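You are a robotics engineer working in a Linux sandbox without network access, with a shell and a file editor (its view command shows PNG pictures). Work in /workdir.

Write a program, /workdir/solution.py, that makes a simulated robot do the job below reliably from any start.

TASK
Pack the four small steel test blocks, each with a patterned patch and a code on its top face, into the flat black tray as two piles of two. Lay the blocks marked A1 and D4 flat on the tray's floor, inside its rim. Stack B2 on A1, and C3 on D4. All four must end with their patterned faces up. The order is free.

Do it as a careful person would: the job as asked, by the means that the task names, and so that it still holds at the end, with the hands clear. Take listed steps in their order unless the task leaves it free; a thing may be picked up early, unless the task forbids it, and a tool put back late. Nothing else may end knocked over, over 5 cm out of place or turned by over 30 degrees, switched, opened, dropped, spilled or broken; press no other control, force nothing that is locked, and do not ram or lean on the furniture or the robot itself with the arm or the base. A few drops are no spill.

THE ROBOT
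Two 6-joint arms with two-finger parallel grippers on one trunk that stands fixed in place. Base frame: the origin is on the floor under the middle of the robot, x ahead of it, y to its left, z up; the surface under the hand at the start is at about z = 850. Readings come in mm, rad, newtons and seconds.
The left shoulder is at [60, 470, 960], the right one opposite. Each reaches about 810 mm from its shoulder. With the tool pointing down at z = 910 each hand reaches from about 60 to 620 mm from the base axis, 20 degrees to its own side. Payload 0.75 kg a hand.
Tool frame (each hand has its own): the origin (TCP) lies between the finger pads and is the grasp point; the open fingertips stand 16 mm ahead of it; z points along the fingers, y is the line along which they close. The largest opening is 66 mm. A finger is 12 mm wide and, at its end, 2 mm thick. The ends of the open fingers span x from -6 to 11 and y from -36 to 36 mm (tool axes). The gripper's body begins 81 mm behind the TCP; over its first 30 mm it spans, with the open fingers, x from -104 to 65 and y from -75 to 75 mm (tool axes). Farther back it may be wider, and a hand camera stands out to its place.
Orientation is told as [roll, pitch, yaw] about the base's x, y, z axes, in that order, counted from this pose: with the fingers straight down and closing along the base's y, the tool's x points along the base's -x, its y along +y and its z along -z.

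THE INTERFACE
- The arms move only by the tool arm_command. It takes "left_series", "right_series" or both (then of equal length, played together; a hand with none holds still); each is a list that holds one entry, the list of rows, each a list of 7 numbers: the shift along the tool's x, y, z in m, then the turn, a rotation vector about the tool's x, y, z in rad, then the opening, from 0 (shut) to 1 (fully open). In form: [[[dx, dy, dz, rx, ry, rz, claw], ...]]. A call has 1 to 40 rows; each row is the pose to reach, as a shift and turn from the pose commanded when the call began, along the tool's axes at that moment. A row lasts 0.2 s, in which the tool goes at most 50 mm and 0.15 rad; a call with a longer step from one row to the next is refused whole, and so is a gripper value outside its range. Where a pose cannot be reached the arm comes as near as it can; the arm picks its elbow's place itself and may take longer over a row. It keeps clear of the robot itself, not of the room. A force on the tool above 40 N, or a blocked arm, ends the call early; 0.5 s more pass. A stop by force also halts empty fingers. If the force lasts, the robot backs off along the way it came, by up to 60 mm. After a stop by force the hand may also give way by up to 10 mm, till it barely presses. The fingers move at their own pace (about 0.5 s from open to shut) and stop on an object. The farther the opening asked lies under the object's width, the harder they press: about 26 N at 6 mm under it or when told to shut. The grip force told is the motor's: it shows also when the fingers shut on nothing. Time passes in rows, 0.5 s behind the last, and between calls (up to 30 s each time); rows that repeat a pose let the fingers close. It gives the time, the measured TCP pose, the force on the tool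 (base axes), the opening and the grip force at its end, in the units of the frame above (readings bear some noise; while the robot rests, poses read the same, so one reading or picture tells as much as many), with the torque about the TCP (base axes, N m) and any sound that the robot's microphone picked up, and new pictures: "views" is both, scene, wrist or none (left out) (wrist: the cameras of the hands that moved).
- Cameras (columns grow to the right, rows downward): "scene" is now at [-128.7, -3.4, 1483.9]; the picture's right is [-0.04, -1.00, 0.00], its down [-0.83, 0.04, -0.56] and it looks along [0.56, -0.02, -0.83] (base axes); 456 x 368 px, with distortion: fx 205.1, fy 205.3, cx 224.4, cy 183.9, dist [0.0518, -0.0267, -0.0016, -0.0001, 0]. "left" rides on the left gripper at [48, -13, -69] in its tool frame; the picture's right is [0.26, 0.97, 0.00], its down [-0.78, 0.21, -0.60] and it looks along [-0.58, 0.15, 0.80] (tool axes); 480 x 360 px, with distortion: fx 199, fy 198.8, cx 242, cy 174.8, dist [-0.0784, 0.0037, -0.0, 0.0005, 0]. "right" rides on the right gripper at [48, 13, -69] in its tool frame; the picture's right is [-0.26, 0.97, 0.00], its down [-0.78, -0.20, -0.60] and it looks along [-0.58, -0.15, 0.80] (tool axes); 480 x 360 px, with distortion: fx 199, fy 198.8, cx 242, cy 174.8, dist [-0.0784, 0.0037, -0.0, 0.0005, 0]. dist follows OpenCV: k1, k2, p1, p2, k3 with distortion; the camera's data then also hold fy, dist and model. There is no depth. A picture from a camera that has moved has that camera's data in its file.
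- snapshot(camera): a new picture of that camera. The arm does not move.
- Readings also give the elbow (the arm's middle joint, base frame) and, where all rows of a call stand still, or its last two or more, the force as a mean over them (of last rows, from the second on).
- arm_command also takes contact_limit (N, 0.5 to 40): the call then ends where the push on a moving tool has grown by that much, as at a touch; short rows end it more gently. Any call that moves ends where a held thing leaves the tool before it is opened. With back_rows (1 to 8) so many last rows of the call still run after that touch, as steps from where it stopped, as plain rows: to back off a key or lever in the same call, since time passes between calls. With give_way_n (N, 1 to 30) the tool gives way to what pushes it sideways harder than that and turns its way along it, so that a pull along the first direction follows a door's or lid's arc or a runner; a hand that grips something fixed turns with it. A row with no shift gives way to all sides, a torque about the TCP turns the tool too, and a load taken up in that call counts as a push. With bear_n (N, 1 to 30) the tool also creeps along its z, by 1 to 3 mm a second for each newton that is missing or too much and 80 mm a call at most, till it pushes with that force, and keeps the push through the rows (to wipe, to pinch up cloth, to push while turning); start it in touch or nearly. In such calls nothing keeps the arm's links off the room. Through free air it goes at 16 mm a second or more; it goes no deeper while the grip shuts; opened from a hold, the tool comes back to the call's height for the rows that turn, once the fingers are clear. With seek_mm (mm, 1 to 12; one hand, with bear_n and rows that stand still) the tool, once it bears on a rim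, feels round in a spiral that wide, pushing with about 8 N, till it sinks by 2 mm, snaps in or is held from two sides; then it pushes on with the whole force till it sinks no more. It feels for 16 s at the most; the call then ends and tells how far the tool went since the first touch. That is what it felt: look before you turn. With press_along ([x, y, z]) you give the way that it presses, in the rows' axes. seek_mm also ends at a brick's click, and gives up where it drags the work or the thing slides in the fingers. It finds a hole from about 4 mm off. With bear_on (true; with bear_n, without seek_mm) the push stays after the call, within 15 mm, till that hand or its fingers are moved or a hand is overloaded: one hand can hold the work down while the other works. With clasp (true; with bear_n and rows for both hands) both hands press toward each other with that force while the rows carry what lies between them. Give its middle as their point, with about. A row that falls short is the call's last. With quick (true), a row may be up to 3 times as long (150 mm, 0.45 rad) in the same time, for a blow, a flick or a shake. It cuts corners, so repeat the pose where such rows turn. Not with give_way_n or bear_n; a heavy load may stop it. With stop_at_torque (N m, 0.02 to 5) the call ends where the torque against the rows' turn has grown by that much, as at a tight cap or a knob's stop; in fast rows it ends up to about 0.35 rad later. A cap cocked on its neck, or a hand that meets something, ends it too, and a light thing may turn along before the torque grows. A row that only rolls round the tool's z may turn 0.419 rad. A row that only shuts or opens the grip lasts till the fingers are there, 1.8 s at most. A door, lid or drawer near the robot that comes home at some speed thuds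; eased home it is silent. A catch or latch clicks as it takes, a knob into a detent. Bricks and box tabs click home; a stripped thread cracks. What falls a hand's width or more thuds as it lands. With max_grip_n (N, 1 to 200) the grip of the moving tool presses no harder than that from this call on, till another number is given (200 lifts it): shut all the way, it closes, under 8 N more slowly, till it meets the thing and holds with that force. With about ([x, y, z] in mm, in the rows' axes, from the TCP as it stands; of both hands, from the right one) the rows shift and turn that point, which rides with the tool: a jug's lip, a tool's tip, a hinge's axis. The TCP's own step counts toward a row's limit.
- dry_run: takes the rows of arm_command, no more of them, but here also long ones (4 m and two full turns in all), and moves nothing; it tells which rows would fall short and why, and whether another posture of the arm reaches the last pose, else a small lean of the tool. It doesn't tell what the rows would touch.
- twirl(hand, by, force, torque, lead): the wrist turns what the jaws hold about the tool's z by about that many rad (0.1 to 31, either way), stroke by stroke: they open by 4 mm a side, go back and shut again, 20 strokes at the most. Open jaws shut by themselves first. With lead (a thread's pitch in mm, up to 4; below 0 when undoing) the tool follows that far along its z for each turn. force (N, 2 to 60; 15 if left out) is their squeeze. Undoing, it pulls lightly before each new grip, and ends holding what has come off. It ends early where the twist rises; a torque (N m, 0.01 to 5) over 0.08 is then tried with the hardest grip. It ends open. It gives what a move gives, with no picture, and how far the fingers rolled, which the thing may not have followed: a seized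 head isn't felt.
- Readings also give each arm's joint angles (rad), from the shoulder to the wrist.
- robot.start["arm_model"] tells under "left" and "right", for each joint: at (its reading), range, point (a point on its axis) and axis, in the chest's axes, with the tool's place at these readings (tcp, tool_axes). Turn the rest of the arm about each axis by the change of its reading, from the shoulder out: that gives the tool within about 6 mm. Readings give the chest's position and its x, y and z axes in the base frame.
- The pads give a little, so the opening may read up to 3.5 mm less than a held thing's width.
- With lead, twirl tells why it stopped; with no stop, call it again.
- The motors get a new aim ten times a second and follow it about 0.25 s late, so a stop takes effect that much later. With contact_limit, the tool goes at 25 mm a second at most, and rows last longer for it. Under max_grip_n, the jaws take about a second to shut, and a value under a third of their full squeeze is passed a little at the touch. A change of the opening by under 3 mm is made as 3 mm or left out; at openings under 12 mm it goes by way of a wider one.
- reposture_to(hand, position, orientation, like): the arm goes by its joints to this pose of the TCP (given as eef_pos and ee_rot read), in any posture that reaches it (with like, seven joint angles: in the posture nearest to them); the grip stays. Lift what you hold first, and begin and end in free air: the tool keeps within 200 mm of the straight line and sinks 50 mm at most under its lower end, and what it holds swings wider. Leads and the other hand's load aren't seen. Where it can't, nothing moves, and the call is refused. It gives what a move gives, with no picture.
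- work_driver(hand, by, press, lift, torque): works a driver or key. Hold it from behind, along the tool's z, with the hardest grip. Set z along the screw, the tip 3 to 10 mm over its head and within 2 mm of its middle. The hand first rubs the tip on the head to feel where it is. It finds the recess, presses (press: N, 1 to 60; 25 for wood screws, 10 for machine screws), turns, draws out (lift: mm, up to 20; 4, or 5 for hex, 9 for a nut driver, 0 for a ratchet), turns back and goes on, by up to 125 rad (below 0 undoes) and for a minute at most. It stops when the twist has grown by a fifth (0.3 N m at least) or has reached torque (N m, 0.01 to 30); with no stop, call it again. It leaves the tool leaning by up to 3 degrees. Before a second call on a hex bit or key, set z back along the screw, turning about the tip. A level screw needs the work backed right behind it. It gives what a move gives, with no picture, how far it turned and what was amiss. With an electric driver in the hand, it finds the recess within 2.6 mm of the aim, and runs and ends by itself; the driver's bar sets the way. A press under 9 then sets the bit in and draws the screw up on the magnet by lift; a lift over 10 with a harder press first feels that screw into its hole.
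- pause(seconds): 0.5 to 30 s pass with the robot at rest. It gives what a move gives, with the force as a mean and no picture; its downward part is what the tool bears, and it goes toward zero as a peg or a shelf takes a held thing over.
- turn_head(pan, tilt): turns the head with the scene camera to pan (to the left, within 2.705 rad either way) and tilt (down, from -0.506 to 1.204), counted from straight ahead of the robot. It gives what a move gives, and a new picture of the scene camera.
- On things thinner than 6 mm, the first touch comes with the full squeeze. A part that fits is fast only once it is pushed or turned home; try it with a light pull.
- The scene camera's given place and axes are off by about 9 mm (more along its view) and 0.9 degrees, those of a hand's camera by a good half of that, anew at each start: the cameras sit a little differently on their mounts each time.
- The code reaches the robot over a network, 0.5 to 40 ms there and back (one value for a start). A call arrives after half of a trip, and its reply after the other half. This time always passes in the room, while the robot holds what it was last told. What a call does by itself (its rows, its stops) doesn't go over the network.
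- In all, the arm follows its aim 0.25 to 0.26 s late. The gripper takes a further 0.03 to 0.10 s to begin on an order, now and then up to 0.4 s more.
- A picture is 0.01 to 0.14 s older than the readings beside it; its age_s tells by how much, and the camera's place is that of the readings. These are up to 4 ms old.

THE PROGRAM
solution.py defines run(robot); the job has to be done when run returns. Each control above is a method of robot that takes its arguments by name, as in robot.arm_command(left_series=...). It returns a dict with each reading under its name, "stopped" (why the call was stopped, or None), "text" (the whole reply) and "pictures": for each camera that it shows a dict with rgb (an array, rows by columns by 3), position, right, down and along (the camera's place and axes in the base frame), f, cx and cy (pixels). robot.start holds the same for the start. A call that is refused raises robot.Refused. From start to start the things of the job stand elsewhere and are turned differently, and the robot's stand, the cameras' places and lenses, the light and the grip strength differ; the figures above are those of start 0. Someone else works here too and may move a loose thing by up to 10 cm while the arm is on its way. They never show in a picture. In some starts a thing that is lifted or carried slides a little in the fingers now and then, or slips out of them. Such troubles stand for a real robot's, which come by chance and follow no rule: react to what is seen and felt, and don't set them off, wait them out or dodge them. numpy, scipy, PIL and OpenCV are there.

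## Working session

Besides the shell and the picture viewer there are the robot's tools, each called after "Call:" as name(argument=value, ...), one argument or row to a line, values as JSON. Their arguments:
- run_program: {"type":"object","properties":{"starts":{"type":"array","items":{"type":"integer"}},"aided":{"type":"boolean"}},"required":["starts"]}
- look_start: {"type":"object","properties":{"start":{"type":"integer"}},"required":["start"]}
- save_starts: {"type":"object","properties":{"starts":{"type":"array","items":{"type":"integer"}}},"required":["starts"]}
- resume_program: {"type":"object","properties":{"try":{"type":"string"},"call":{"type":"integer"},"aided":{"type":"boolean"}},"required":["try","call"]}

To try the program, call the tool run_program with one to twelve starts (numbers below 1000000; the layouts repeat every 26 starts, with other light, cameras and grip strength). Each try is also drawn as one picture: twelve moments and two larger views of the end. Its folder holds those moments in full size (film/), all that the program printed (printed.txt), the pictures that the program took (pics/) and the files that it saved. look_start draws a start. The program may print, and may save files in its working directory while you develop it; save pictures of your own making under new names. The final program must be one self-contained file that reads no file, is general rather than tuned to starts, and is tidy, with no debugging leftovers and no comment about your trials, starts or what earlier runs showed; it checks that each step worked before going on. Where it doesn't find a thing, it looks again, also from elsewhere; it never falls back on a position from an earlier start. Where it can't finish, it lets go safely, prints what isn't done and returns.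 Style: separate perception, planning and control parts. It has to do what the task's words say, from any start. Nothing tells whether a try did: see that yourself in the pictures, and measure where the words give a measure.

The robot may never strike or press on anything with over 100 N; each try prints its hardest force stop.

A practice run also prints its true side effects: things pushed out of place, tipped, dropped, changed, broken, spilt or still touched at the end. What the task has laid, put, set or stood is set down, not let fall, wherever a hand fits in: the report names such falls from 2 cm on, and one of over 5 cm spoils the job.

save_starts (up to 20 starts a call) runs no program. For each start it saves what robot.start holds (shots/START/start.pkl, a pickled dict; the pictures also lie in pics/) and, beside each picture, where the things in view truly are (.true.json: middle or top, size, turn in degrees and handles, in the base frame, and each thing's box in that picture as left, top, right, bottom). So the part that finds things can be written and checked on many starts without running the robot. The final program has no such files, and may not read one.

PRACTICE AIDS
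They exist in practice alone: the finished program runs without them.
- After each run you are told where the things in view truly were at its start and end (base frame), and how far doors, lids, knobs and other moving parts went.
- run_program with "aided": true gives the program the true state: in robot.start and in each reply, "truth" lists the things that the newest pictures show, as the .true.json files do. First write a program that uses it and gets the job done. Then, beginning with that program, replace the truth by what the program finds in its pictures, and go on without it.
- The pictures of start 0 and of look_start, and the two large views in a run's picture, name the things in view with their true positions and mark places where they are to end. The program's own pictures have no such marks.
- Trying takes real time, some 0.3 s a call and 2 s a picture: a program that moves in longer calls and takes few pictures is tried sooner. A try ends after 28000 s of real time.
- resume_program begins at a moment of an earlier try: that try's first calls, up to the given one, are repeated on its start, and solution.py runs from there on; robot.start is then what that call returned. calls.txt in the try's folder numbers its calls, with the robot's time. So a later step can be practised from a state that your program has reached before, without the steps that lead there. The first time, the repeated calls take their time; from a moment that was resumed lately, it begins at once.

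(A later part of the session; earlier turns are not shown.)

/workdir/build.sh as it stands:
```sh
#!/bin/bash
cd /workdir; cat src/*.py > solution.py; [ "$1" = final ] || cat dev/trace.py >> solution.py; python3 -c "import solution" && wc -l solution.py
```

```bash
cd /workdir && cat src/10_perception.py
```

```text
# -------------------------------------------------------------------------------- perception

class View:
    """A picture, the pose of its camera and the pixels that the hand leaves free."""

    def __init__(self, picture, pose):
        self.lens = picture
        self.gray = cv2.GaussianBlur(picture["rgb"].astype(np.float32).mean(axis=2), (0, 0), 0.7)
        self.pose = pose
        self.free = np.ones(self.gray.shape, np.uint8)

    def pixels(self, points):
        """Projects points; those that the lens cannot show come to lie far outside the picture."""
        local = (points - self.pose.p) @ self.pose.R
        depth = np.maximum(local[..., 2], 1e-3)
        x, y = np.clip(local[..., 0] / depth, -20, 20), np.clip(local[..., 1] / depth, -20, 20)
        k1, k2, p1, p2, k3 = self.lens.get("dist", np.zeros(5))
        r2 = np.minimum(x * x + y * y, 3.0)
        gain = 1 + r2 * (k1 + r2 * (k2 + r2 * k3))
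        u = x * gain + 2 * p1 * x * y + p2 * (r2 + 2 * x * x)
        v = y * gain + 2 * p2 * x * y + p1 * (r2 + 2 * y * y)
        focal = np.array([self.lens["f"], self.lens.get("fy", self.lens["f"])])
        return np.stack([u, v], -1) * focal + [self.lens["cx"], self.lens["cy"]]

    def sample(self, pixels):
        """The grey values at these pixels, and which of them are in free view."""
        grid = pixels.reshape(len(pixels), -1, 2).astype(np.float32)
        values = cv2.remap(self.gray, grid, None, cv2.INTER_LINEAR, borderMode=cv2.BORDER_REPLICATE)
        seen = cv2.remap(self.free, grid, None, cv2.INTER_NEAREST)
        return values.reshape(pixels.shape[:-1]), seen.reshape(pixels.shape[:-1]) > 0

    def plane(self, frame, xs, ys):
        """Samples the frame's x-y plane: rows follow ys, columns xs."""
        x, y = np.meshgrid(xs, ys)
        return self.sample(self.pixels(frame(np.stack([x, y, 0 * x], -1))))

    def cover(self, points, margin=2):
        """Marks the convex hull of these points as hidden."""
        hull = cv2.convexHull(np.round(self.pixels(points)).astype(np.int32))
        cv2.fillConvexPoly(self.free, hull, 0)
        cv2.polylines(self.free, [hull], True, 0, 2 * margin + 1)

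    def cover_block(self, code, pose):
        self.cover(pose(block_corners(code)))

    def cover_fingers(self, tool, opening):
        for side, part in product((1, -1), FINGER_PARTS):
            self.cover(tool((part + [0, opening / 2, 0]) * [1, side, 1]))


def camera_pose(picture):
    axes = np.array([picture["right"], picture["down"], picture["along"]], float).T
    return Pose(Rotation.from_matrix(axes).as_matrix(), np.array(picture["position"], float))


@dataclass
class Outline:
    """Short pieces of straight edges. `bright` points to the brighter side; `either` lets it be the darker."""
    middle: np.ndarray
    half: np.ndarray
    bright: np.ndarray
    edge: np.ndarray
    either: np.ndarray
    shown: np.ndarray

    @staticmethod
    def of(edges, piece):
        """From edges given as (start, end, direction to the brighter side)."""
        pieces = []
        for number, (start, end, bright) in enumerate(np.array(edges, float)):
            count = max(1, round(np.linalg.norm(end - start) / piece))
            step = (end - start) / count
            pieces += [(start + step * (k + 0.5), step / 2, bright, number, False, True) for k in range(count)]
        return Outline(*(np.array(column) for column in zip(*pieces)))

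    def spots(self):
        return self.middle[:, None] + np.linspace(-0.8, 0.8, 5)[:, None] * self.half[:, None]

    def eye_on_bright_side(self, view, pose):
        return ((pose.inv()(view.pose.p) - self.middle) * self.bright).sum(1) > 0


def rectangle(x0, x1, y0, y1, outward, gap):
    """A rectangle's edges, `gap` short of its corners; brighter outside if outward is 1, inside if -1."""
    ends = [((x, y0 + gap, 0), (x, y1 - gap, 0), (s * outward, 0, 0)) for x, s in ((x0, -1), (x1, 1))]
    return ends + [((x0 + gap, y, 0), (x1 - gap, y, 0), (0, s * outward, 0)) for y, s in ((y0, -1), (y1, 1))]


FACE_EDGES = rectangle(-35, 35, -20, 20, -1, 1.5) + rectangle(-26.3, 14.1, -15.3, 15.3, 1, 1.5)
FACE_OUTLINE = Outline.of(FACE_EDGES, 7)
ON_PATCH = FACE_OUTLINE.edge >= 4
TRAY_OUTLINE = Outline.of(rectangle(-90, 90, -50, 50, 1, 10), 10)
# Two convex parts of a finger as its camera sees them, with y counted outward from the pad.
FINGER_PARTS = (
    np.array([[TIP_X[1], 0, TIP_Z], [TIP_X[0], 0, TIP_Z], [-28, 6, -60], [19.5, 26.5, -40], [18, 3, -30]]),
    np.array([[-28, 6, -60], [15, 26, -22], [22, 12, -32], [24, 3, -45], [24, 40, -42], [0, 60, -60]], float),
)


def face_silhouette(view, pose):
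    """The patch stands proud of the face; where a block's side is out of sight, anything may lie behind it."""
    facing = FACE_OUTLINE.eye_on_bright_side(view, pose)
    rise = ON_PATCH * np.where(facing, 0.5, 1.3)
    return replace(FACE_OUTLINE, middle=FACE_OUTLINE.middle + rise[:, None] * UP, either=facing & ~ON_PATCH)


def block_silhouette(code):
    """Like face_silhouette, followed by the feet and the upright edges of those sides that the camera sees."""
    depth = face_height(code)
    feet = [(start - depth * UP, end - depth * UP, -np.array(bright)) for start, end, bright in FACE_EDGES[:4]]
    uprights = [((x, y, -1.5), (x, y, 1.5 - depth), (x / 70, y / 40, 0)) for x, y in product((-35, 35), (-20, 20))]
    whole, count = Outline.of(FACE_EDGES + feet + uprights, 7), len(ON_PATCH)

    def silhouette(view, pose):
        face, eye = face_silhouette(view, pose), pose.inv()(view.pose.p)
        seen_sides = ((eye - whole.middle) * np.sign(whole.bright) > 12).sum(1)
        return replace(whole, middle=np.r_[face.middle, whole.middle[count:]], shown=(whole.edge < 8) | (seen_sides == 1),
                       either=np.r_[face.either, whole.edge[count:] > 0])
    return silhouette


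def tray_silhouette(view, pose):
    """The tray's outline is its foot where a wall faces the camera, else the top of its rim."""
    rise = np.where(TRAY_OUTLINE.eye_on_bright_side(view, pose), 3.0, 13.3)
    return replace(TRAY_OUTLINE, middle=TRAY_OUTLINE.middle + rise[:, None] * UP)


def finger_outline(opening):
    edges = []
    for side in (1, -1):
        near, far, back, inner = (np.array([x, side * (opening / 2 + 0.3 + y), z]) for x, y, z in (
            (TIP_X[1], 0, TIP_Z), (TIP_X[0], 0, TIP_Z), (15.9, 17.6, -22), (-17.8, 4.2, -30)))
        for start, end, bright in ((near, back, (1, 0, 0.3)), (far, inner, (0, -side, 0))):
            edges.append((start + 0.06 * (end - start), end, bright))
        edges.append((0.8 * near + 0.2 * far, 0.2 * near + 0.8 * far, (0, -side, 0)))
    return Outline.of(edges, 4)


def edge_normals(view, outline, pose):
    """Where an outline's pieces lie in the picture, and their normals toward the brighter side."""
    middle, spots = view.pixels(pose(outline.middle)), view.pixels(pose(outline.spots()))
    tangent = unit(spots[:, -1] - spots[:, 0] + 1e-9)
    normal = np.stack([tangent[:, 1], -tangent[:, 0]], 1)
    normal *= np.sign(((view.pixels(pose(outline.middle + outline.bright)) - middle) * normal).sum(1))[:, None]
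    return middle, spots, normal


def find_edges(view, outline, pose, reach):
    """For each piece the best edge within `reach` pixels: its place, normal, contrast, and if it is in view."""
    middle, spots, normal = edge_normals(view, outline, pose)
    offsets = np.arange(-reach - 1.5, reach + 1.51, 0.5)
    values, seen = view.sample(spots[:, :, None] + offsets[:, None] * normal[:, None, None])
    profile, seen = values.mean(1), seen.all(1) & outline.shown[:, None]
    rise = np.where(seen[:, 4:] & seen[:, :-4], profile[:, 4:] - profile[:, :-4], np.nan)
    if reach <= 3:
        rise = np.where(outline.either[:, None] & (rise < 0), -0.4 * rise, rise)
    before, peak, after = rise[:, :-2], rise[:, 1:-1], rise[:, 2:]
    offsets = offsets[3:-3]
    merit = np.sqrt(np.where((peak >= before) & (peak > after) & (peak > 0), peak, 0))
    rows, best = np.arange(len(merit)), (merit * np.exp(-0.5 * (offsets / reach) ** 2)).argmax(1)
    found = merit[rows, best] > 0
    a, b, c = (np.where(found, part[rows, best], fill) for part, fill in ((before, 0), (peak, 1), (after, 0)))
    shift = offsets[best] + 0.25 * (a - c) / (a - 2 * b + c)
    in_view = np.isfinite(peak[:, len(offsets) // 2])
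    return middle + shift[:, None] * normal, normal, np.where(found, b, 0), in_view


@dataclass
class Fit:
    """A pose with, for each piece of its outline, whether it is in view and whether an edge lies there."""
    pose: Pose
    distance: float
    in_view: np.ndarray
    matched: np.ndarray
    code: str = None
    legibility: float = 0.0

    @property
    def agreement(self):
        return self.matched.sum() / max(1, self.in_view.sum())

    @property
    def merit(self):
        return self.matched.sum() - 0.5 * (self.in_view & ~self.matched).sum()


def fit_outline(view, outline_at, pose, prior, reaches, least_contrast=3.0):
    """Moves a pose till its outline lies on the picture's edges; prior(pose) gives further residuals."""
    probes = np.diag([0.05] * 3 + [0.001] * 3)
    for reach in reaches:
        outline = outline_at(view, pose)
        target, normal, contrast, in_view = find_edges(view, outline, pose, reach)
        trust = contrast ** 2 / (contrast ** 2 + (2 * least_contrast) ** 2)
        noise = max(0.4, reach / 4)

        def residuals(at):
            return np.r_[((view.pixels(at(outline.middle)) - target) * normal).sum(1) / noise, prior(at)]

        r = residuals(pose)
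        slope = np.array([(residuals(pose.nudged(probe)) - r) / probe.max() for probe in probes]).T
        for _ in range(5):
            weight = np.ones(len(r))
            weight[:len(trust)] = trust / (1 + (r[:len(trust)] / 1.5) ** 2)
            stiffness = slope.T @ (slope * weight[:, None]) + np.diag([1e-3] * 3 + [1.0] * 3)
            pose = pose.nudged(-np.linalg.solve(stiffness, slope.T @ (weight * r)))
            r = residuals(pose)
    matched = in_view & (contrast > least_contrast) & (np.abs(r[:len(trust)]) * noise < 0.8)
    return Fit(pose, np.linalg.norm(pose.p - view.pose.p), in_view, matched)


def scan_outline(view, outline, guess, shifts, turns, count):
    """Tries all these shifts and turns of a guess; gives the poses in which its outline meets most edges."""
    normal = 2.0 * edge_normals(view, outline, guess)[2][:, None]
    spots, scores = outline.spots()[:, ::2] @ guess.R.T, []
    for vector in turns:
        pixels = view.pixels(guess.p + shifts[:, None, None] + spots @ turn(vector).T)
        (bright, seen), (dark, also_seen) = view.sample(pixels + normal), view.sample(pixels - normal)
        step = np.log((bright.mean(2) + 15) / (dark.mean(2) + 15))
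        evidence = step / (np.abs(step) + 0.1)
        evidence = np.where(outline.either, np.abs(evidence) - 0.25, evidence)
        scores.append((evidence * ((seen & also_seen).all(2) & outline.shown)).sum(1))
    scores, poses = np.array(scores), []
    for _ in range(count):
        row, column = np.unravel_index(scores.argmax(), scores.shape)
        poses.append(guess.nudged(np.r_[shifts[column], turns[row]]))
        scores[:, np.linalg.norm(shifts - shifts[column], axis=1) < 3.5] = -np.inf
    return poses


def grid(*steps):
    """All sums of multiples of some vectors, each given with how many times it is taken either way."""
    return np.array([sum(parts) for parts in product(*([vector * k for k in range(-n, n + 1)] for vector, n in steps))])


def resting_prior(view, guess, tilt_doubt, height_doubt):
    """Holds a thing near the tilt and the height of a guess, as far as the camera's pose can be trusted."""
    def drop(pose):
        return pose.R[:, 2] @ (view.pose.p - pose.p)

    def prior(pose):
        return np.r_[pose.R[:, 2] @ guess.R[:, :2] / tilt_doubt, (drop(pose) - drop(guess)) / height_doubt]
    return prior


def match_outline(view, outline, height, centre, span, cell, period, count):
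    """Searches a square of a level plane for an outline; gives the best poses, each at another place."""
    xs, ys = (np.arange(c - span, c + span, cell) for c in centre[:2])
    image, seen = view.plane(Pose.flat(z=height), xs, ys)
    image = np.log(cv2.GaussianBlur(image, (0, 0), 0.7) + 15)
    slope = cv2.Sobel(image, cv2.CV_32F, 1, 0, scale=1 / 8) + 1j * cv2.Sobel(image, cv2.CV_32F, 0, 1, scale=1 / 8)
    slope *= cv2.erode(seen.astype(np.uint8), np.ones((3, 3), np.uint8)) / (np.abs(slope) + 0.025)
    spots = (outline.spots()[..., :2] @ [1, 1j]).ravel() / cell
    bright = np.repeat(outline.bright[:, :2] @ [1, 1j], 5) / len(spots)
    radius = int(np.abs(spots).max() * 1.15) + 2
    size = fft.next_fast_len(len(xs) + radius)
    spectrum = fft.fft2(slope.astype(np.complex64), (size, size))
    trials = list(product((0.9, 1.0, 1.1), np.arange(0, period - 0.01, np.radians(7.5))))
    best, choice = np.full(image.shape, -1.0, np.float32), np.zeros(image.shape, int)
    for number, (scale, yaw) in enumerate(trials):
        placed = np.round(spots * scale * np.exp(1j * yaw))
        kernel = np.zeros((size, size), np.complex64)
        np.add.at(kernel, (placed.imag.astype(int), placed.real.astype(int)), bright * np.exp(1j * yaw))
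        score = fft.ifft2(spectrum * fft.fft2(kernel).conj()).real[:len(ys), :len(xs)]
        choice[score > best] = number
        best = np.maximum(best, score)
    poses = []
    while len(poses) < count and best.max() > 0.18:
        row, column = np.unravel_index(best.argmax(), best.shape)
        scale, yaw = trials[choice[row, column]]
        place = view.pose.p + (np.array([xs[column], ys[row], height]) - view.pose.p) / scale
        poses.append(Pose.flat(*place, yaw))
        cv2.circle(best, (int(column), int(row)), radius // 2, -1.0, -1)
    return poses


def calibrate_mount(picture, mount, opening):
    """Finds the camera's true pose in the tool frame from the outline of the open fingers, or None."""
    view, outline, tool = View(picture, mount), finger_outline(opening), Pose.flat()
    shifts = np.array(list(product(np.arange(-18.0, 18.1, 2.0), repeat=3)))
    normal = edge_normals(view, outline, tool)[2]
    pixels = view.pixels(outline.middle + shifts[:, None])
    outside, inside = (np.log(view.sample(pixels + way * normal)[0] + 8) for way in (4, -4))
    shift = shifts[np.clip(outside - inside, -1, 1).mean(1).argmax()]

    def prior(pose):
        moved = mount.step_to(pose.inv() @ mount)
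        return np.r_[moved[:3] / 6, moved[3:] / 0.006]

    fit = fit_outline(view, lambda *_: outline, tool.shifted(shift), prior, (6, 4, 3, 2, 2), 8.0)
    return fit.pose.inv() @ mount if fit.agreement > 0.75 else None


# The strokes of the codes, in mm from the middle of the lettering.
STROKES = {
    "A1": [[(-6.4, -3.5), (-3.6, 3.5), (-0.8, -3.5)], [(-5.5, -1.5), (-1.7, -1.5)],
           [(2.2, 2.1), (4.2, 3.5), (4.2, -3.5)], [(2.2, -3.5), (6.0, -3.5)]],
    "B2": [[(-6.0, 0.1), (-2.6, 0.1), (-1.2, -0.9), (-1.2, -2.5), (-2.6, -3.5), (-6.0, -3.5), (-6.0, 3.5),
            (-2.9, 3.5), (-1.6, 2.6), (-1.6, 1.2), (-2.6, 0.1)],
           [(1.9, 2.3), (2.9, 3.5), (4.8, 3.5), (5.7, 2.3), (5.3, 0.8), (1.9, -2.7), (1.9, -3.5), (6.0, -3.5)]],
    "C3": [[(-0.9, 2.2), (-2.2, 3.5), (-4.5, 3.5), (-6.1, 1.6), (-6.1, -1.6), (-4.5, -3.5), (-2.2, -3.5), (-0.8, -2.1)],
           [(2.2, 2.4), (3.2, 3.5), (5.0, 3.5), (5.9, 2.0), (4.9, 0.2), (3.8, 0.1), (4.9, 0.0), (6.1, -1.7),
            (5.2, -3.5), (3.0, -3.5), (2.0, -2.3)]],
    "D4": [[(-6.1, -3.5), (-6.1, 3.5), (-3.0, 3.5), (-1.1, 1.6), (-1.1, -1.6), (-3.0, -3.5), (-6.1, -3.5)],
           [(5.0, -3.7), (5.0, 3.5), (4.6, 3.5), (1.4, -1.8), (6.2, -1.8)]],
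}
LETTERING = Pose.flat(x=25.3, yaw=-np.pi / 2)
CODE_CELL = 0.25
CODE_XS, CODE_YS = np.arange(-10, 10.1, CODE_CELL), np.arange(-6.5, 6.6, CODE_CELL)


def draw_code(strokes):
    image = np.full((len(CODE_YS), len(CODE_XS)), 255, np.uint8)
    lines = [np.round((np.array(s) - [CODE_XS[0], CODE_YS[0]]) / CODE_CELL * 16).astype(np.int32) for s in strokes]
    cv2.polylines(image, lines, False, 0, 5, cv2.LINE_AA, 4)
    return image.astype(np.float32)


CODE_IMAGES = {code: draw_code(strokes) for code, strokes in STROKES.items()}


def read_code(view, pose):
    """The code on a block (None where it is not clearly legible) and how well its lettering matches."""
    frame = pose @ LETTERING
    image, seen = view.plane(frame, CODE_XS, CODE_YS)
    if not seen.all():
        return None, 0.0
    origin, right, up = view.pixels(frame([[0, 0, 0], [1, 0, 0], [0, 1, 0]]))
    cells_per_pixel = np.linalg.norm(np.linalg.pinv(np.stack([right - origin, up - origin], 1)), axis=1) / CODE_CELL
    if cells_per_pixel.max() * CODE_CELL > 3.0:
        return None, 0.0

    def detail(picture):
        return picture - cv2.GaussianBlur(picture, (0, 0), 12)

    image, scores = detail(image), {}
    for (code, drawn), blur in product(CODE_IMAGES.items(), (0.9, 1.3, 1.9)):
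        wide, high = blur * cells_per_pixel
        pattern = detail(cv2.GaussianBlur(drawn, (0, 0), wide, sigmaY=high))[3:-3, 3:-3]
        scores[code] = max(scores.get(code, -1), cv2.matchTemplate(image, pattern, cv2.TM_CCOEFF_NORMED).max())
    second, best = sorted(scores, key=scores.get)[-2:]
    clear = scores[best] > 0.75 and 1 - scores[second] > 1.6 * (1 - scores[best]) + 0.04
    return (best if clear else None), float(scores[best])


def as_block(view, fit, least_share):
    """The fit with its code read, or None unless enough of a block's face shows and matches."""
    face = replace(fit, in_view=fit.in_view[:len(ON_PATCH)], matched=fit.matched[:len(ON_PATCH)])
    patch_found = face.matched[ON_PATCH].sum() >= 0.5 * face.in_view[ON_PATCH].sum() > 3
    if face.in_view.mean() < least_share or not patch_found or face.agreement < 0.55:
        return None
    face.code, face.legibility = read_code(view, fit.pose)
    return face if face.code or max(face.agreement, fit.agreement) >= 0.75 else None


def best_fit(fits):
    return max(filter(None, fits), key=lambda fit: fit.merit + 20 * fit.legibility, default=None)


def distinct(fits):
    """The best fit at each place."""
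    found = []
    while best := best_fit(fits):
        found.append(best)
        fits = [fit for fit in fits if fit and apart(fit.pose.p, best.pose.p) > 36]
    return found


def find_blocks(view, centre, tilted=False):
    """Fits of the blocks that show round a spot of the table, lying level or, if asked for, also leaning."""
    height = TABLE_Z + face_height(None) + 4
    span = float(np.clip(1.2 * (view.pose.p[2] - TABLE_Z), 130, 280))
    cell = float(np.clip((view.pose.p[2] - height) / 80, 2.0, 3.0))
    leans = [(0, 0)] + ([(0.28, 0), (-0.28, 0), (0, 0.22), (0, -0.22)] if tilted else [])
    ways = [Pose.flat(), Pose.flat(yaw=np.pi), Pose.flat(x=2 * PATCH_MIDDLE, yaw=np.pi)]
    fits = []
    for pose, way, lean in product(match_outline(view, FACE_OUTLINE, height, centre, span, cell, 2 * np.pi, 8), ways, leans):
        guess = pose @ way @ Pose(turn([*lean, 0]), np.zeros(3))
        prior = resting_prior(view, guess, 0.15 if tilted else 0.06, 15.0)
        fits.append(as_block(view, fit_outline(view, face_silhouette, guess, prior, (5, 3, 2, 2)), 0.55))
    return fits


def refit_block(view, code, known):
    """Fits a block that lies within about 15 mm of a known pose and may be half hidden."""
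    silhouette, sight = block_silhouette(code), unit(known.p - view.pose.p)
    shifts = grid((1.5 * known.R[:, 0], 10), (1.5 * known.R[:, 1], 10), (4 * sight / sight[2], 1))
    guesses = scan_outline(view, silhouette(view, known), known, shifts, grid((0.045 * UP, 2)), 4)
    fits = (fit_outline(view, silhouette, guess, resting_prior(view, guess, 0.04, 6.0), (5, 3, 2, 2)) for guess in guesses)
    return best_fit(fit for fit in (as_block(view, fit, 0.4) for fit in fits) if fit and fit.code in (code, None))


def fit_held_block(view, code, tool, held):
    """The pose in the tool frame of the block between the fingers, which may have slid or swung; or None."""
    expected, (forward, across, down) = tool @ held, tool.R.T
    corners = expected(block_corners(code))

    def silhouette(view, pose):
        outline = block_silhouette(code)(view, pose)
        return replace(outline, either=np.ones_like(outline.either))

    def attempt(guess):
        def prior(pose):
            local, step = tool.inv() @ pose, guess.step_to(pose)
            return np.r_[local.p[1] / 1.0, local.R[1, 0] / 0.02, local.R[1, 2] / 0.05, step[:3] / 2.0, step[3:] / 0.04]
        return fit_outline(view, silhouette, guess, prior, (3, 3, 2, 2))

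    guesses = scan_outline(view, silhouette(view, expected), expected.shifted(4 * down),
                           grid((1.2 * forward, 10), (1.2 * down, 10)), grid((0.04 * across, 7)), 4)
    fit = max(map(attempt, [expected] + guesses),
              key=lambda fit: fit.merit - 0.7 * np.linalg.norm(fit.pose(block_corners(code)) - corners, axis=1).max())
    return tool.inv() @ fit.pose if fit.agreement > 0.6 else None


def fit_tray(view, guess, reaches, tilt_doubt=0.03, height_doubt=5.0):
    """Fits the tray near a guess; None unless enough of its outline shows, with a dark floor within."""
    prior = resting_prior(view, guess, tilt_doubt, height_doubt)
    fit = fit_outline(view, tray_silhouette, guess, prior, reaches, 6.0)
    per_edge = np.bincount(TRAY_OUTLINE.edge[fit.matched], minlength=4)
    if fit.agreement < 0.7 or per_edge[:2].max() < 3 or per_edge[2:].max() < 5:
        return None
    outline = tray_silhouette(view, fit.pose)
    inside, outside = (view.sample(view.pixels(fit.pose(outline.middle + way * outline.bright))[fit.matched, None])[0]
                       for way in (-4, 8))
    return fit if np.median(inside / (outside + 1)) < 0.7 else None


def refit_tray(view, known):
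    """Fits the tray within about 20 mm of a known pose."""
    shifts = grid((2 * known.R[:, 0], 10), (2 * known.R[:, 1], 10), (6 * UP, 1))
    guesses = scan_outline(view, tray_silhouette(view, known), known, shifts, grid((0.03 * UP, 3)), 3)
    fits = (fit_tray(view, guess, (8, 5, 3, 2, 2)) for guess in [known] + guesses)
    return best_fit(fit for fit in fits if fit and apart(fit.pose.p, known.p) < 30)


def find_tray(view, centre, span):
    guesses = match_outline(view, TRAY_OUTLINE, TABLE_Z + 10, centre, span, 4.0, np.pi, 4)
    fits = (fit_tray(view, laid_flat(pose), (12, 8, 5, 3, 2, 2), 0.05, 10.0) for pose in guesses)
    return best_fit(fit for fit in fits if fit and fit.in_view.mean() > 0.4 and fit.agreement > 0.8)


def shows_whole_tray(fit):
    sides = np.bincount(TRAY_OUTLINE.edge[fit.matched], minlength=4)
    return sides.min() >= 3 and fit.in_view.mean() > 0.65 and fit.agreement > 0.9


def brought_to(height, pose, eye):
    """A thing's pose laid level, and moved along the line of sight to the height at which it must lie."""
    return Pose.flat(*(eye + (pose.p - eye) * (eye[2] - height) / (eye[2] - pose.p[2])), pose.yaw)
```

```bash
cd /workdir && (python3 dev/t16.py $(seq 0 12) > /tmp/a.txt 2>&1 & python3 dev/t16.py $(seq 13 25) > /tmp/b.txt 2>&1; wait); cat /tmp/a.txt /tmp/b.txt
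```

```text
0  B2R35drag/s20/180/t0 D4R0 A1R35 B2R5 C3R10 7s
1  B2hook-r53/s15/180 D4R0 A1R25 B2R0 C3R0 5s
2  B2R35drag/s10/150/t0 C3R45drag/s0/120/t0 D4R0 A1R35 B2R10 C3R15 10s
3  D4R0 A1R5 C3R5 B2R20 1s
4  C3hook-r38/s0/150 D4R0 A1L0>(315,70) A1R15 C3R0 B2L45>(315,70) B2R15 15s
5  B2L30drag/s-10/150/t0 D4R0 A1L25 C3R25 B2L25 6s
6  D4R0 A1R15 C3R5 B2R40 1s
7  D4R0 A1L30 C3R5 B2L30 1s
8  B2R35drag/s0/150/t0 D4R0 A1R35 B2R0 C3R0 8s
9  C3R40drag/s0/180/t0 D4R0 A1R15 C3R5 B2L35>(350,35) B2R15 11s
10  D4R0 A1L25 C3R20 B2R45 0s
11  C3hook-r25/s0/105 D4R0 A1R35 C3R0 B2L25>(315,-35) [grip clamp 13] B2R5 11s
12  B2hook-r46/s30/150 D4R0 A1R30 C3R10 B2R5 2s
13  C3R35drag/s-0/150/t0 B2R35drag/s0/150/t0 D4R0 A1L30 C3R5 B2R5 14s
14  D4R0 A1L0>(315,70) A1R15 C3R15 B2L15>(315,70) B2R15 13s
15  B2hook-r37/s15/150 D4R0 A1L10>(315,0) A1R10 C3R0 B2R0 10s
16  D4R0 A1R15 C3R0 B2R35 0s
17  B2R45drag/s20/180/t0 D4R10 A1L5>(315,35) A1R15 C3R10 B2R15 12s
18  C3hook-r52/s0/180 A1L10 D4R40 B2L15 C3R40 10s
19  B2R35drag/s0/90/t0 C3R45drag/s-10/180/t0 D4R0 A1R35 C3R10 B2R15 10s
20  C3hook-r41/s15/105 D4R0 A1L30 C3R5 B2L45 4s
21  C3R35drag/s0/120/t0 D4R0 A1L5>(315,0) A1R5 C3R10 B2R45 14s
22  C3hook-r22/s0/105 B2hook-r55/s15/180 D4R0 A1L15>(350,0) A1R10 C3R0 B2R5 11s
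23  D4R0 A1L10>(315,0) A1R10 C3R35 B2L35>(350,-70) B2R10 14s
24  B2R45drag/s0/120/t0 D4R0 A1R15 C3R5 B2R15 3s
25  B2hook-l26/s0/105 [hook clamp 8] D4R0 A1L5>(315,0) A1R5 C3R30 B2L45 18s
```

```bash
cd /workdir && ./build.sh && cat dev/trace.py && cat tr.sh && cp -r src src_v3
```

```text
1679 solution.py


# ---- development tracing (not part of the final program)
import pickle, time, traceback, functools
np.set_printoptions(precision=1, suppress=True, linewidth=200)
_T = dict(lines=[], moves=[], looks=[], last=None, truth={}, pic=0)
def _log(*a):
    _T['lines'].append(f"{_T['last']['time_s'] if _T['last'] else 0:6.1f} " + ' '.join(str(x) for x in a))
_print = print
def print(*a):
    _log('PRINT', *a); _print(f"{_T['last']['time_s']:.0f}s", *a)
def _truth(r):
    t = r.get('truth') or []
    if isinstance(t, dict): t = t['things']
    for x in t:
        if 'centre' in x and x['name'].startswith('clad'): _T['truth'][{14:'A1',15:'C3',16:'B2',17:'D4'}[int(x['size'][2])]] = x
        elif 'centre' in x and 'tray' in x['name']: _T['truth']['tray'] = x
def _tr(k):
    x = _T['truth'].get(k); return x and (x['centre'], x['yaw'], x['tilt'])
def _ps(p): return None if p is None else f"{p.p} y{np.degrees(p.yaw):.1f} t{np.degrees(p.tilt):.1f}"
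_read = Hand.read
def _r(self, reply):
    _T['last'] = reply; _truth(reply); _read(self, reply)
Hand.read = _r
_move = Hand.move
def _m(self, *tools, step=30.0, onward=False):
    before = self.reading; trim = self.trim.copy(); tool = tools[-1]
    try: _move(self, *tools, step=step, onward=onward)
    finally:
        e = tool.step_to(self.pose); F = np.array(_T['last'][self.side + '_force'])
        _T['moves'].append((self.side, self.loaded, onward, trim, *[(x.R, x.p) for x in (before, self.as_read(tool), self.aim, self.reading)]))
        _log('   move', self.side[0], 'L' * self.loaded + 'o' * onward, tool.p, 'err', e[:3], np.degrees(e[3:]), f'span {self.span(self.reading):.0f} F {np.linalg.norm(F):.0f} Fz {F[2]:.0f}')
Hand.move = _m
_send = Hand.send
def _s(self, aims, **k):
    b = self.reading; r = _send(self, aims, **k)
    if k and np.linalg.norm(b.p - self.reading.p) > 2: _log('      crept', self.reading.p - b.p)
    return r
Hand.send = _s
_view = Hand.view
def _v(self, picture):
    v = _view(self, picture); _T['pic'] += 1
    _T['looks'].append(dict(n=_T['pic'], side=self.side, picture=picture, reading=(self.reading.R, self.reading.p), pose=(self.pose.R, self.pose.p), mount=(self.mount.R, self.mount.p), width=self.width, truth=dict(_T['truth']), t=_T['last']['time_s']))
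    _log('  look', _T['pic'], self.side[0], self.pose.p, '' if self.calibrated else 'UNCALIBRATED')
    return v
Hand.view = _v
_lev = Hand.level_on
def _l(self, seen, height):
    h = self.height_error; f = _lev(self, seen, height)
    _log('    level by', np.degrees(turn_vector(f.R))[:2], f'{self.height_error - h:.1f}', 'now', np.degrees(turn_vector(self.tilt_error)), f'{self.height_error:.1f}')
    _T['looks'][-1]['level'] = (self.tilt_error.copy(), self.height_error, height)
    return f
Hand.level_on = _l
def _wrap(owner, name, before=None, after=None):
    g = globals(); f = g[name] if owner is None else getattr(owner, name)
    def w(*a, **k):
        if before: before(*a, **k)
        r = f(*a, **k)
        if after: after(r, *a, **k)
        return r
    g.__setitem__(name, w) if owner is None else setattr(owner, name, w)
def _fs(f): return f and f"{f.code} {_ps(f.pose)} view {f.in_view.mean():.2f} agr {f.agreement:.2f}"
def _keep(key, p): _T['looks'][-1][key] = (p.R, p.p)
_wrap(Job, 'sight_blocks', before=lambda s, v, spot, t: _T['looks'][-1].update(spot=spot, tilted=t, known={k: (p.R, p.p) for k, p in s.scene.blocks.items()}), after=lambda r, *a: [_log('    block', _fs(f), 'r' * (f.legibility > .75), _tr(f.code) or '') for f in r])
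_wrap(None, 'refit_block', before=lambda v, c, k: 'held' in _T['looks'][-1] and _keep('base', k), after=lambda r, v, c, k: (not r or 'held' in _T['looks'][-1]) and _log('    refit', c, _fs(r), _tr(c)))
_wrap(None, 'fit_held_block', before=lambda v, c, t, h: _keep('held', h), after=lambda r, v, c, t, h: _log('    held', *((h.step_to(r)[:3], np.degrees(h.step_to(r)[3:])) if r else [None])))
_wrap(Job, 'sight_tray', before=lambda s, *a: s.scene.tray and _keep('tray', s.scene.tray), after=lambda r, *a: r and _log('    tray', _fs(r), _tr('tray') or ''))
_wrap(Job, 'take', before=lambda s, c, g: _log('TAKE', c, g.arm.side, f'lean {np.degrees(g.held.tilt):.0f}', _ps(s.scene.blocks[c])), after=lambda r, s, c, g: _log('  taken', g.arm.pose.p, g.arm.width, _T['last'][g.arm.side + '_grasp_force'], _tr(c)))
_wrap(Job, 'line_up', before=lambda s, c, g, p: _log('LINEUP', c, _ps(p)))
_wrap(Job, 'set_down', before=lambda s, c, g, p, d: _log('SET', c, 'final' if d < 8 else 'relay', _ps(p), 'tool', g.tool(p).p))
_wrap(Hand, 'let_go', before=lambda h, o: _log('  letgo at', h.pose.p))
_wrap(Job, 'hook', before=lambda s, p: _log('SLIDE', p.code, p.arm.side, 'hook', f'lean {np.degrees(p.tool(s.scene.blocks[p.code], 0).tilt):.0f}', -p.length * p.ahead, _ps(s.scene.blocks[p.code])))
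_wrap(Job, 'drag', before=lambda s, m, o: _log('DRAG', m.code, 'skew', round(np.degrees(wrap(m.grip.tool(o).yaw - o.yaw, np.pi))), _ps(o), 'to', _ps(m.place)))
def _placed(r, s, hand, c):
    sc = s.scene; p = sc.blocks.get(c); ref = sc.blocks.get(STACKED_ON.get(c)) or sc.tray
    g = p and min((x for x, _ in sc.goals(c)), key=lambda g: np.linalg.norm(g.step_to(p) * [1, 1, 1, 200, 200, 200]), default=None)
    _log('PLACED', c, c in sc.packed, 'off', g and _ps(g.inv() @ p), _tr(c))
_wrap(Job, 'check_place', after=_placed)
_run = run
def run(robot):
    t0 = time.process_time()
    try: _run(robot)
    except Exception: _log(traceback.format_exc()); _print(traceback.format_exc()[-600:])
    _log('END cpu', round(time.process_time() - t0), 'looks', _T['pic'])
    open('trace.txt', 'w').write('\n'.join(_T['lines']) + '\n')
    pickle.dump({k: _T[k] for k in ('moves', 'looks')}, open('trace.pkl', 'wb'))
#!/bin/bash
# tr.sh run t0 t1 [grep -v pattern]
awk -v a=$2 -v b=$3 '$1>=a && $1<=b' /workdir/runs/$1/trace.txt | grep -vE "${4:-^$}" | sed -E 's/ +/ /g; s/\[ /[/g; s/ \]/]/g; s/\. / /g; s/None //' | cut -c1-130
```

Call:
run_program(
  starts=[2,11,17,19],
  aided=true,
)

```text
start 2: the program ran to its end; ended at 239 s after 148 calls; force stops 0; side effects: none; picture: runs/015_start2/film.png
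truly, at the start (base frame, mm): clad test coupon middle [389.0, 79.0, 857.0], turned -96.0 degrees; nozzle tray top [419.0, -108.0, 853.0], turned 18.0 degrees; clad test coupon middle [479.0, -289.0, 858.0], turned 115.0 degrees; clad test coupon middle [585.0, -84.0, 858.0], turned -16.0 degrees; clad test coupon middle [687.0, -152.0, 857.0], turned 9.0 degrees; nozzle tray middle [419.0, -108.0, 857.0], turned 20.0 degrees; black strap clamp middle [656.0, 110.0, 871.0], turned -86.0 degrees; dusting brush middle [728.0, 18.0, 858.0], turned 0.0 degrees; 22 mm spanner middle [735.0, 198.0, 856.0], turned 0.0 degrees
truly, at the end (base frame, mm): clad test coupon middle [452.0, -84.0, 861.0], turned -70.0 degrees; nozzle tray top [419.0, -108.0, 853.0], turned 18.0 degrees; clad test coupon middle [379.0, -120.0, 862.0], turned -70.0 degrees; clad test coupon middle [456.0, -84.0, 876.0], turned 109.0 degrees; clad test coupon middle [377.0, -121.0, 878.0], turned 110.0 degrees; safety goggles middle [560.0, 520.0, 887.0], turned -80.0 degrees; wire brush middle [670.0, 450.0, 870.0], turned -87.0 degrees; nozzle tray middle [419.0, -108.0, 857.0], turned 20.0 degrees
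114s A1 lies otherwise than planned for
150s A1 lies otherwise than planned for
227s B2 lies otherwise than planned for
234s Done: B2 lies on A1 and C3 on D4, in the tray.

start 11: the program ran to its end; ended at 257 s after 162 calls; force stops 0; side effects: none; picture: runs/015_start11/film.png
truly, at the start (base frame, mm): clad test coupon middle [390.0, 56.0, 857.0], turned 9.0 degrees; nozzle tray top [381.0, -153.0, 853.0], turned -155.0 degrees; clad test coupon middle [451.0, -368.0, 858.0], turned -46.0 degrees; clad test coupon middle [529.0, 85.0, 858.0], turned 93.0 degrees; clad test coupon middle [592.0, -188.0, 857.0], turned 102.0 degrees; nozzle tray middle [381.0, -153.0, 857.0], turned -153.0 degrees; black strap clamp middle [656.0, 110.0, 871.0], turned -86.0 degrees; dusting brush middle [728.0, 18.0, 858.0], turned 0.0 degrees
truly, at the end (base frame, mm): clad test coupon middle [417.0, -134.0, 861.0], turned 116.0 degrees; nozzle tray top [381.0, -153.0, 853.0], turned -155.0 degrees; clad test coupon middle [344.0, -172.0, 862.0], turned -63.0 degrees; clad test coupon middle [418.0, -134.0, 876.0], turned 116.0 degrees; clad test coupon middle [345.0, -171.0, 878.0], turned -63.0 degrees; safety goggles middle [560.0, 520.0, 887.0], turned -80.0 degrees; nozzle tray middle [381.0, -153.0, 857.0], turned -153.0 degrees; wire brush middle [670.0, 450.0, 870.0], turned -87.0 degrees
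78s D4 was not borne at the expected height
85s D4 was not borne at the expected height
252s Done: B2 lies on A1 and C3 on D4, in the tray.

start 17: the program ran to its end; ended at 283 s after 174 calls; force stops 0; side effects: none; picture: runs/015_start17/film.png
truly, at the start (base frame, mm): clad test coupon middle [427.0, 96.0, 857.0], turned -150.0 degrees; nozzle tray top [448.0, -79.0, 853.0], turned 131.0 degrees; clad test coupon middle [427.0, -242.0, 858.0], turned -142.0 degrees; clad test coupon middle [612.0, -52.0, 858.0], turned -15.0 degrees; clad test coupon middle [571.0, -316.0, 857.0], turned -4.0 degrees; safety goggles middle [560.0, 520.0, 887.0], turned -80.0 degrees; nozzle tray middle [448.0, -79.0, 857.0], turned 133.0 degrees; wire brush middle [670.0, 450.0, 870.0], turned -87.0 degrees; gauge lifting lever middle [758.0, 468.0, 1031.0], turned to 60.0 degrees (shut 0.0, open 60.0); gauge plunger middle [776.0, 510.0, 960.0], slid to 35.1 (shut 0.0, open 40.0)
truly, at the end (base frame, mm): clad test coupon middle [422.0, -49.0, 861.0], turned 43.0 degrees; nozzle tray top [448.0, -79.0, 853.0], turned 131.0 degrees; clad test coupon middle [478.0, -105.0, 862.0], turned -137.0 degrees; clad test coupon middle [423.0, -46.0, 876.0], turned 43.0 degrees; clad test coupon middle [478.0, -103.0, 878.0], turned 42.0 degrees; safety goggles middle [560.0, 520.0, 887.0], turned -80.0 degrees; wire brush middle [670.0, 450.0, 870.0], turned -87.0 degrees
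truly, parts that move: gauge lifting lever turns from 0 (shut) to 60 (open) degrees: 60 at the start, 60 to 60 on the way, 60 at the end; gauge plunger slides from 0 (shut) to 40 (open) mm: 35.1 at the start, 35.1 to 35.1 on the way, 35.1 at the end
271s B2 lies otherwise than planned for
277s Done: B2 lies on A1 and C3 on D4, in the tray.

start 19: the program ran to its end; ended at 206 s after 126 calls; force stops 0; side effects: none; picture: runs/015_start19/film.png
truly, at the start (base frame, mm): clad test coupon middle [419.0, 39.0, 857.0], turned -168.0 degrees; nozzle tray top [404.0, -188.0, 853.0], turned 29.0 degrees; clad test coupon middle [462.0, -343.0, 858.0], turned -152.0 degrees; clad test coupon middle [594.0, -59.0, 858.0], turned -152.0 degrees; clad test coupon middle [723.0, -214.0, 857.0], turned -139.0 degrees; nozzle tray middle [404.0, -188.0, 857.0], turned 31.0 degrees; black strap clamp middle [706.0, 60.0, 871.0], turned -86.0 degrees
truly, at the end (base frame, mm): clad test coupon middle [439.0, -167.0, 861.0], turned -60.0 degrees; nozzle tray top [404.0, -188.0, 853.0], turned 29.0 degrees; clad test coupon middle [369.0, -210.0, 862.0], turned -60.0 degrees; clad test coupon middle [439.0, -169.0, 876.0], turned -59.0 degrees; clad test coupon middle [370.0, -213.0, 878.0], turned -60.0 degrees; safety goggles middle [610.0, 470.0, 887.0], turned -80.0 degrees; nozzle tray middle [404.0, -188.0, 857.0], turned 31.0 degrees
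68s C3 is not where it was seen
201s Done: B2 lies on A1 and C3 on D4, in the tray.
```

```bash
cd /workdir && ./tr.sh 015_start11 50 100 "crept"
```

```text
 56.4 move r [457.3 -357.8 960.4] err [0.1 1 -1.3] [0.6 -0.1 -0.1] span 464 F 19 Fz 2
 57.1 look 11 r [457.3 -357.5 959.3] 
 57.1 block D4 [454.1 -370.8 865.7] y135.0 t2.1 view 1.00 agr 1.00 r ([451.0, -368.0, 858.0], -46.0, 0)
 57.1 level by [-0.7 2.] -0.5 now [0.3 -0.2 0.] 2.4
 59.7 move r [453.2 -374.3 900.4] err [-0.2 0.9 0.4] [0.1 -0.2 0.1] span 428 F 6 Fz 6
 60.4 look 12 r [452.9 -373.5 900.1] 
 60.4 block D4 [451.3 -369.8 865.6] y135.4 t1.5 view 1.00 agr 0.98 r ([451.0, -368.0, 858.0], -46.0, 0)
 60.4 level by [-0.1 1.5] -0.1 now [0.6 1.2 -0.] 2.3
 62.2 move r [452.8 -372.3 880.4] err [-0.3 1.5 -0.4] [0.2 0.5 -0.3] span 419 F 6 Fz 6
 63.1 move r [452.8 -372.3 870.4] err [0.1 0.9 -1.1] [-0 0.1 0.6] span 415 F 16 Fz 15
 64.5 taken [449.4 -376.1 868.6] 39.8 33.5 ([446.0, -373.0, 858.0], -45.0, 0)
 64.5 LINEUP D4 [352.1 -174.5 868.5] y-62.2 t0.0
 65.7 move r L [449.3 -376.1 902.4] err [0.2 1.3 1.4] [0.4 0.1 0.1] span 421 F 14 Fz -14
 72.0 move r L [348.1 -184.1 902.4] err [1.6 0.2 1.1] [0.1 -0.1 0.2] span 427 F 16 Fz -4
 72.8 look 13 r [349.5 -183.4 903.6] 
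 72.8 held [0.2 0.1 -3.1] [-0.5 0.3 -0.2]
 72.8 tray [383 -154.6 847.1] y28.1 t1.3 view 0.52 agr 1.00 ([381.0, -153.0, 857.0], -153.0, 0)
 72.8 level by [1.3 0.3] 2.4 now [1.7 0.5 0.] 4.7
 72.8 SET D4 final [347.5 -172.2 868.5] y-61.9 t0.0 tool [345.9 -169 870.3]
 74.3 move r L [345.9 -169 890.3] err [2.1 1.7 1.4] [0.1 -0.3 0.2] span 432 F 15 Fz -2
 75.1 move r L [345.9 -169 890.3] err [1.8 2.8 0.9] [0.5 -0.2 -0.3] span 432 F 18 Fz -6
 75.8 move r L [345.9 -169 890.3] err [-1 -2 -1.1] [-0.3 0 -0.] span 428 F 20 Fz -8
 76.8 move r L [345.9 -169 875.3] err [0.7 1.6 1.] [0.3 -0.1 0.2] span 427 F 3 Fz 2
 77.5 move r Lo [345.9 -169 872.8] err [0.9 1.6 3.1] [0.3 -0.1 0.2] span 427 F 10 Fz 9
 78.3 move r Lo [345.9 -169 870.3] err [1.4 1.8 5.4] [0.3 -0.2 -0.2] span 427 F 12 Fz 12
 78.3 PRINT D4 was not borne at the expected height
 78.3 LINEUP D4 [418.1 -134.5 868.5] y-61.9 t0.0
 79.2 move r L [347.3 -167.2 899.3] err [0.8 0.8 0.5] [-0.1 0 0.4] span 437 F 13 Fz -13
 80.4 move r L [414.2 -144.1 899.3] err [-1.2 -0.4 -0.4] [0.3 -0 -0.1] span 494 F 18 Fz -4
 81.1 look 14 r [413.6 -144.7 898.8] 
 81.1 held [0.1 -0.1 -0.] [0.1 0.2 0.3]
 81.1 tray [384.6 -149.5 845.2] y27.9 t0.3 view 0.42 agr 0.80 ([381.0, -153.0, 857.0], -153.0, 0)
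 81.1 level by [0.3 0.] 4.8 now [1.9 0.3 0.] 9.5
 81.1 SET D4 final [419.9 -130.5 868.5] y-62.1 t0.0 tool [418.2 -127.3 870.3]
 82.7 move r L [418.2 -127.3 890.3] err [-0.8 0.3 0.6] [-0.2 -0.1 -0.1] span 507 F 21 Fz -4
 83.7 move r L [418.2 -127.3 875.3] err [0.2 1.7 4.7] [0.3 -0.2 0.] span 505 F 16 Fz 14
 84.4 move r Lo [418.2 -127.3 872.8] err [0.6 2 6.8] [0.5 -0.3 -0.] span 505 F 19 Fz 17
 85.2 move r Lo [418.2 -127.3 870.3] err [1.1 2.4 9.4] [0.7 -0.4 -0.] span 505 F 20 Fz 19
 85.2 PRINT D4 was not borne at the expected height
 85.2 LINEUP D4 [349.2 -167.9 868.5] y117.9 t0.0
 86.3 move r L [419.3 -124.9 899.3] err [0.7 0.7 1.1] [-0.1 -0.1 0.] span 513 F 13 Fz -12
 93.3 move r L [353.2 -158.3 899.3] err [-0.1 2.8 1.3] [0.5 -0.2 -0.1] span 449 F 20 Fz -6
 94.0 look 15 r [353 -155.6 900.8] 
 94.0 held [-1.2 -0 0.2] [0.3 0.2 0.]
 94.0 tray [380.3 -154.6 857.8] y28.2 t0.1 view 0.29 agr 0.93 ([381.0, -153.0, 857.0], -153.0, 0)
 94.0 level by [-0.1 0.1] -7.8 now [2 0.4 0.] 1.7
 94.0 SET D4 final [345 -173.5 868.5] y118.2 t0.0 tool [346.2 -175.6 870.5]
 95.6 move r L [346.2 -175.6 890.5] err [-0.3 1.1 -0.1] [0.4 -0.1 -0.2] span 430 F 19 Fz -6
 96.6 move r L [346.2 -175.6 875.5] err [0.7 0.1 -1.2] [-0.2 -0.2 0.] span 426 F 4 Fz 4
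 97.3 move r Lo [346.2 -175.6 873.] err [0.7 -0.2 -0.6] [-0.2 -0.2 0.] span 426 F 6 Fz 5
 98.0 move r Lo [346.2 -175.6 870.5] err [0.9 -0 1.7] [-0 -0.3 0.1] span 425 F 9 Fz 8
 98.8 move r Lo [346.2 -175.6 868.] err [1 0.1 4.] [-0 -0.4 0.1] span 425 F 18 Fz 16
 98.8 letgo at [347.2 -175.5 872.]
```

```bash
cd /workdir && for s in 2 11 17 19; do echo == $s; grep -E "TAKE|DRAG|SLIDE|PLACED|PRINT|END" runs/015_start$s/trace.txt | sed -E 's/ +/ /g' | cut -c1-140; done
```

```text
== 2
 19.9 TAKE B2 right lean 35 [582. -75.7 864.5] y166.1 t0.0
 36.8 DRAG B2 skew 10 [583.1 -76.8 864.5] y166.3 t0.0 to [ 543.2 -220.6 864.5] y166.1 t0.0
 47.0 TAKE C3 right lean 40 [ 686.5 -140.9 863.5] y-169.3 t0.0
 64.9 DRAG C3 skew 0 [ 685.5 -148.4 863.5] y-169.0 t0.0 to [ 566.5 -140.9 863.5] y-169.3 t0.0
 74.5 TAKE D4 right lean 0 [ 482.1 -275.3 865.5] y-62.4 t0.0
 109.0 PLACED D4 True off [ 2.9 1.9 -0.8] y0.0 t1.2 ([378.0, -120.0, 862.0], -70.0, 0)
 109.0 TAKE A1 right lean 30 [386.6 69.3 862.5] y80.8 t0.0
 113.5 PRINT A1 lies otherwise than planned for
 113.5 TAKE A1 right lean 40 [388. 84.9 862.5] y84.7 t0.0
 141.0 PLACED A1 False off [12.8 0.9 -0.8] y-0.1 t0.7 ([452.0, -85.0, 861.0], -70.0, 0)
 141.0 TAKE A1 right lean 10 [455.9 -80.5 864.7] y108.4 t0.7
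 149.7 PRINT A1 lies otherwise than planned for
 149.7 TAKE B2 right lean 20 [ 545.6 -215.6 864.5] y172.3 t0.0
 184.4 PLACED B2 False off [-5.3 7.2 -5.2] y-1.2 t1.9 ([456.0, -84.0, 876.0], 109.0, 0)
 184.4 TAKE C3 right lean 20 [ 568. -140.3 863.5] y-170.2 t0.0
 217.4 PLACED C3 True off [ 1.2 -1.2 0.5] y0.0 t0.8 ([377.0, -121.0, 878.0], 110.0, 0)
 217.4 TAKE B2 right lean 0 [454.5 -76. 882.5] y-70.7 t1.0
 227.2 PRINT B2 lies otherwise than planned for
 234.4 PRINT Done: B2 lies on A1 and C3 on D4, in the tray.
 239.2 END cpu 65 looks 35
== 11
 24.2 SLIDE C3 right hook lean 29 [-106.4 -55.5 -0. ] [ 596.7 -189.7 863.5] y-77.6 t0.0
 49.7 TAKE D4 right lean 0 [ 455. -355.4 865.5] y134.4 t0.0
 78.3 PRINT D4 was not borne at the expected height
 85.2 PRINT D4 was not borne at the expected height
 104.4 PLACED D4 True off [-1. 2.4 -0.1] y0.0 t0.9 ([343.0, -173.0, 862.0], -63.0, 0)
 104.4 TAKE A1 right lean 35 [394.8 52.5 862.5] y-172.0 t0.0
 136.5 PLACED A1 True off [-0.7 -0.2 -0.8] y-1.2 t1.1 ([416.0, -135.0, 861.0], 116.0, 0)
 136.5 TAKE C3 right lean 0 [ 503.8 -244.5 863.5] y-63.2 t0.0
 174.0 PLACED C3 True off [ 1. -2.8 0.4] y-0.6 t0.7 ([345.0, -171.0, 878.0], -63.0, 0)
 174.0 TAKE B2 left lean 30 [531.4 87.2 864.5] y-89.4 t0.0
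 212.8 PLACED B2 False off [-128.9 -47.5 -16.2] y-25.2 t0.0 ([315.0, -39.0, 858.0], 92.0, 0)
 212.8 TAKE B2 right lean 10 [315. -37. 864.5] y-90.0 t0.0
 246.4 PLACED B2 True off [1.4 0.7 0.6] y-0.5 t1.1 ([418.0, -134.0, 876.0], 116.0, 0)
 252.2 PRINT Done: B2 lies on A1 and C3 on D4, in the tray.
 257.1 END cpu 57 looks 33
== 17
 68.4 TAKE B2 right lean 50 [613.7 -53.4 864.5] y164.4 t0.0
 86.9 DRAG B2 skew 20 [615.2 -56.7 864.5] y163.8 t0.0 to [ 574.9 -198.3 864.5] y164.4 t0.0
 97.7 TAKE D4 right lean 5 [ 428.2 -241.2 865.5] y37.7 t0.0
 134.3 PLACED D4 True off [ 4.7 0.7 -0.7] y-0.2 t1.2 ([478.0, -105.0, 862.0], -137.0, 0)
 134.3 TAKE A1 left lean 5 [430.3 91.1 862.5] y26.7 t0.0
 174.0 PLACED A1 False off [-136.1 -24. -3. ] y-41.7 t0.0 ([313.0, 34.0, 857.0], 95.0, 0)
 174.0 TAKE A1 right lean 15 [311.9 34.7 862.5] y-89.6 t0.0
 205.8 PLACED A1 True off [-1.7 1.4 -0.5] y0.4 t1.5 ([422.0, -49.0, 861.0], 43.0, 0)
 205.8 TAKE C3 right lean 15 [ 568.3 -322.2 863.5] y175.9 t0.0
 234.6 PLACED C3 True off [-1.7 -2.4 0.4] y-0.6 t1.7 ([478.0, -103.0, 878.0], 42.0, 0)
 234.6 TAKE B2 right lean 15 [ 577.1 -193.2 864.5] y-174.1 t0.0
 262.2 PLACED B2 False off [ 3.8 -2.9 6.9] y0.0 t2.3 ([423.0, -46.0, 876.0], 43.0, 0)
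 262.2 TAKE B2 right lean 15 [423.6 -43. 887.9] y-138.1 t2.3
 270.6 PRINT B2 lies otherwise than planned for
 276.9 PRINT Done: B2 lies on A1 and C3 on D4, in the tray.
 282.6 END cpu 71 looks 45
== 19
 25.9 TAKE B2 right lean 35 [594.5 -59.4 864.5] y28.6 t0.0
 43.1 DRAG B2 skew 0 [596.4 -61.3 864.5] y28.5 t0.0 to [ 549.5 -137.3 864.5] y28.6 t0.0
 56.6 TAKE C3 right lean 45 [ 724.9 -215. 863.5] y41.9 t0.0
 68.4 PRINT C3 is not where it was seen
 76.5 TAKE D4 right lean 0 [ 468.7 -347.6 865.5] y28.9 t0.0
 104.1 PLACED D4 True off [-0.6 0.5 0.9] y-0.5 t0.2 ([369.0, -210.0, 862.0], -60.0, 0)
 104.1 TAKE A1 right lean 35 [414.2 40.3 862.5] y12.4 t0.0
 134.7 PLACED A1 True off [ 1.6 -0.9 -0.4] y-0.3 t1.3 ([438.0, -167.0, 861.0], -60.0, 0)
 134.7 TAKE B2 right lean 15 [ 545.4 -133.8 864.5] y29.6 t0.0
 164.8 PLACED B2 True off [-3.1 0.9 0.8] y0.5 t0.7 ([439.0, -169.0, 876.0], -59.0, 0)
 164.8 TAKE C3 right lean 25 [ 633.1 -215.3 863.5] y40.2 t0.0
 194.9 PLACED C3 True off [-3.7 0.2 0.2] y-0.2 t0.9 ([370.0, -213.0, 878.0], -60.0, 0)
 201.3 PRINT Done: B2 lies on A1 and C3 on D4, in the tray.
 206.4 END cpu 58 looks 33
```

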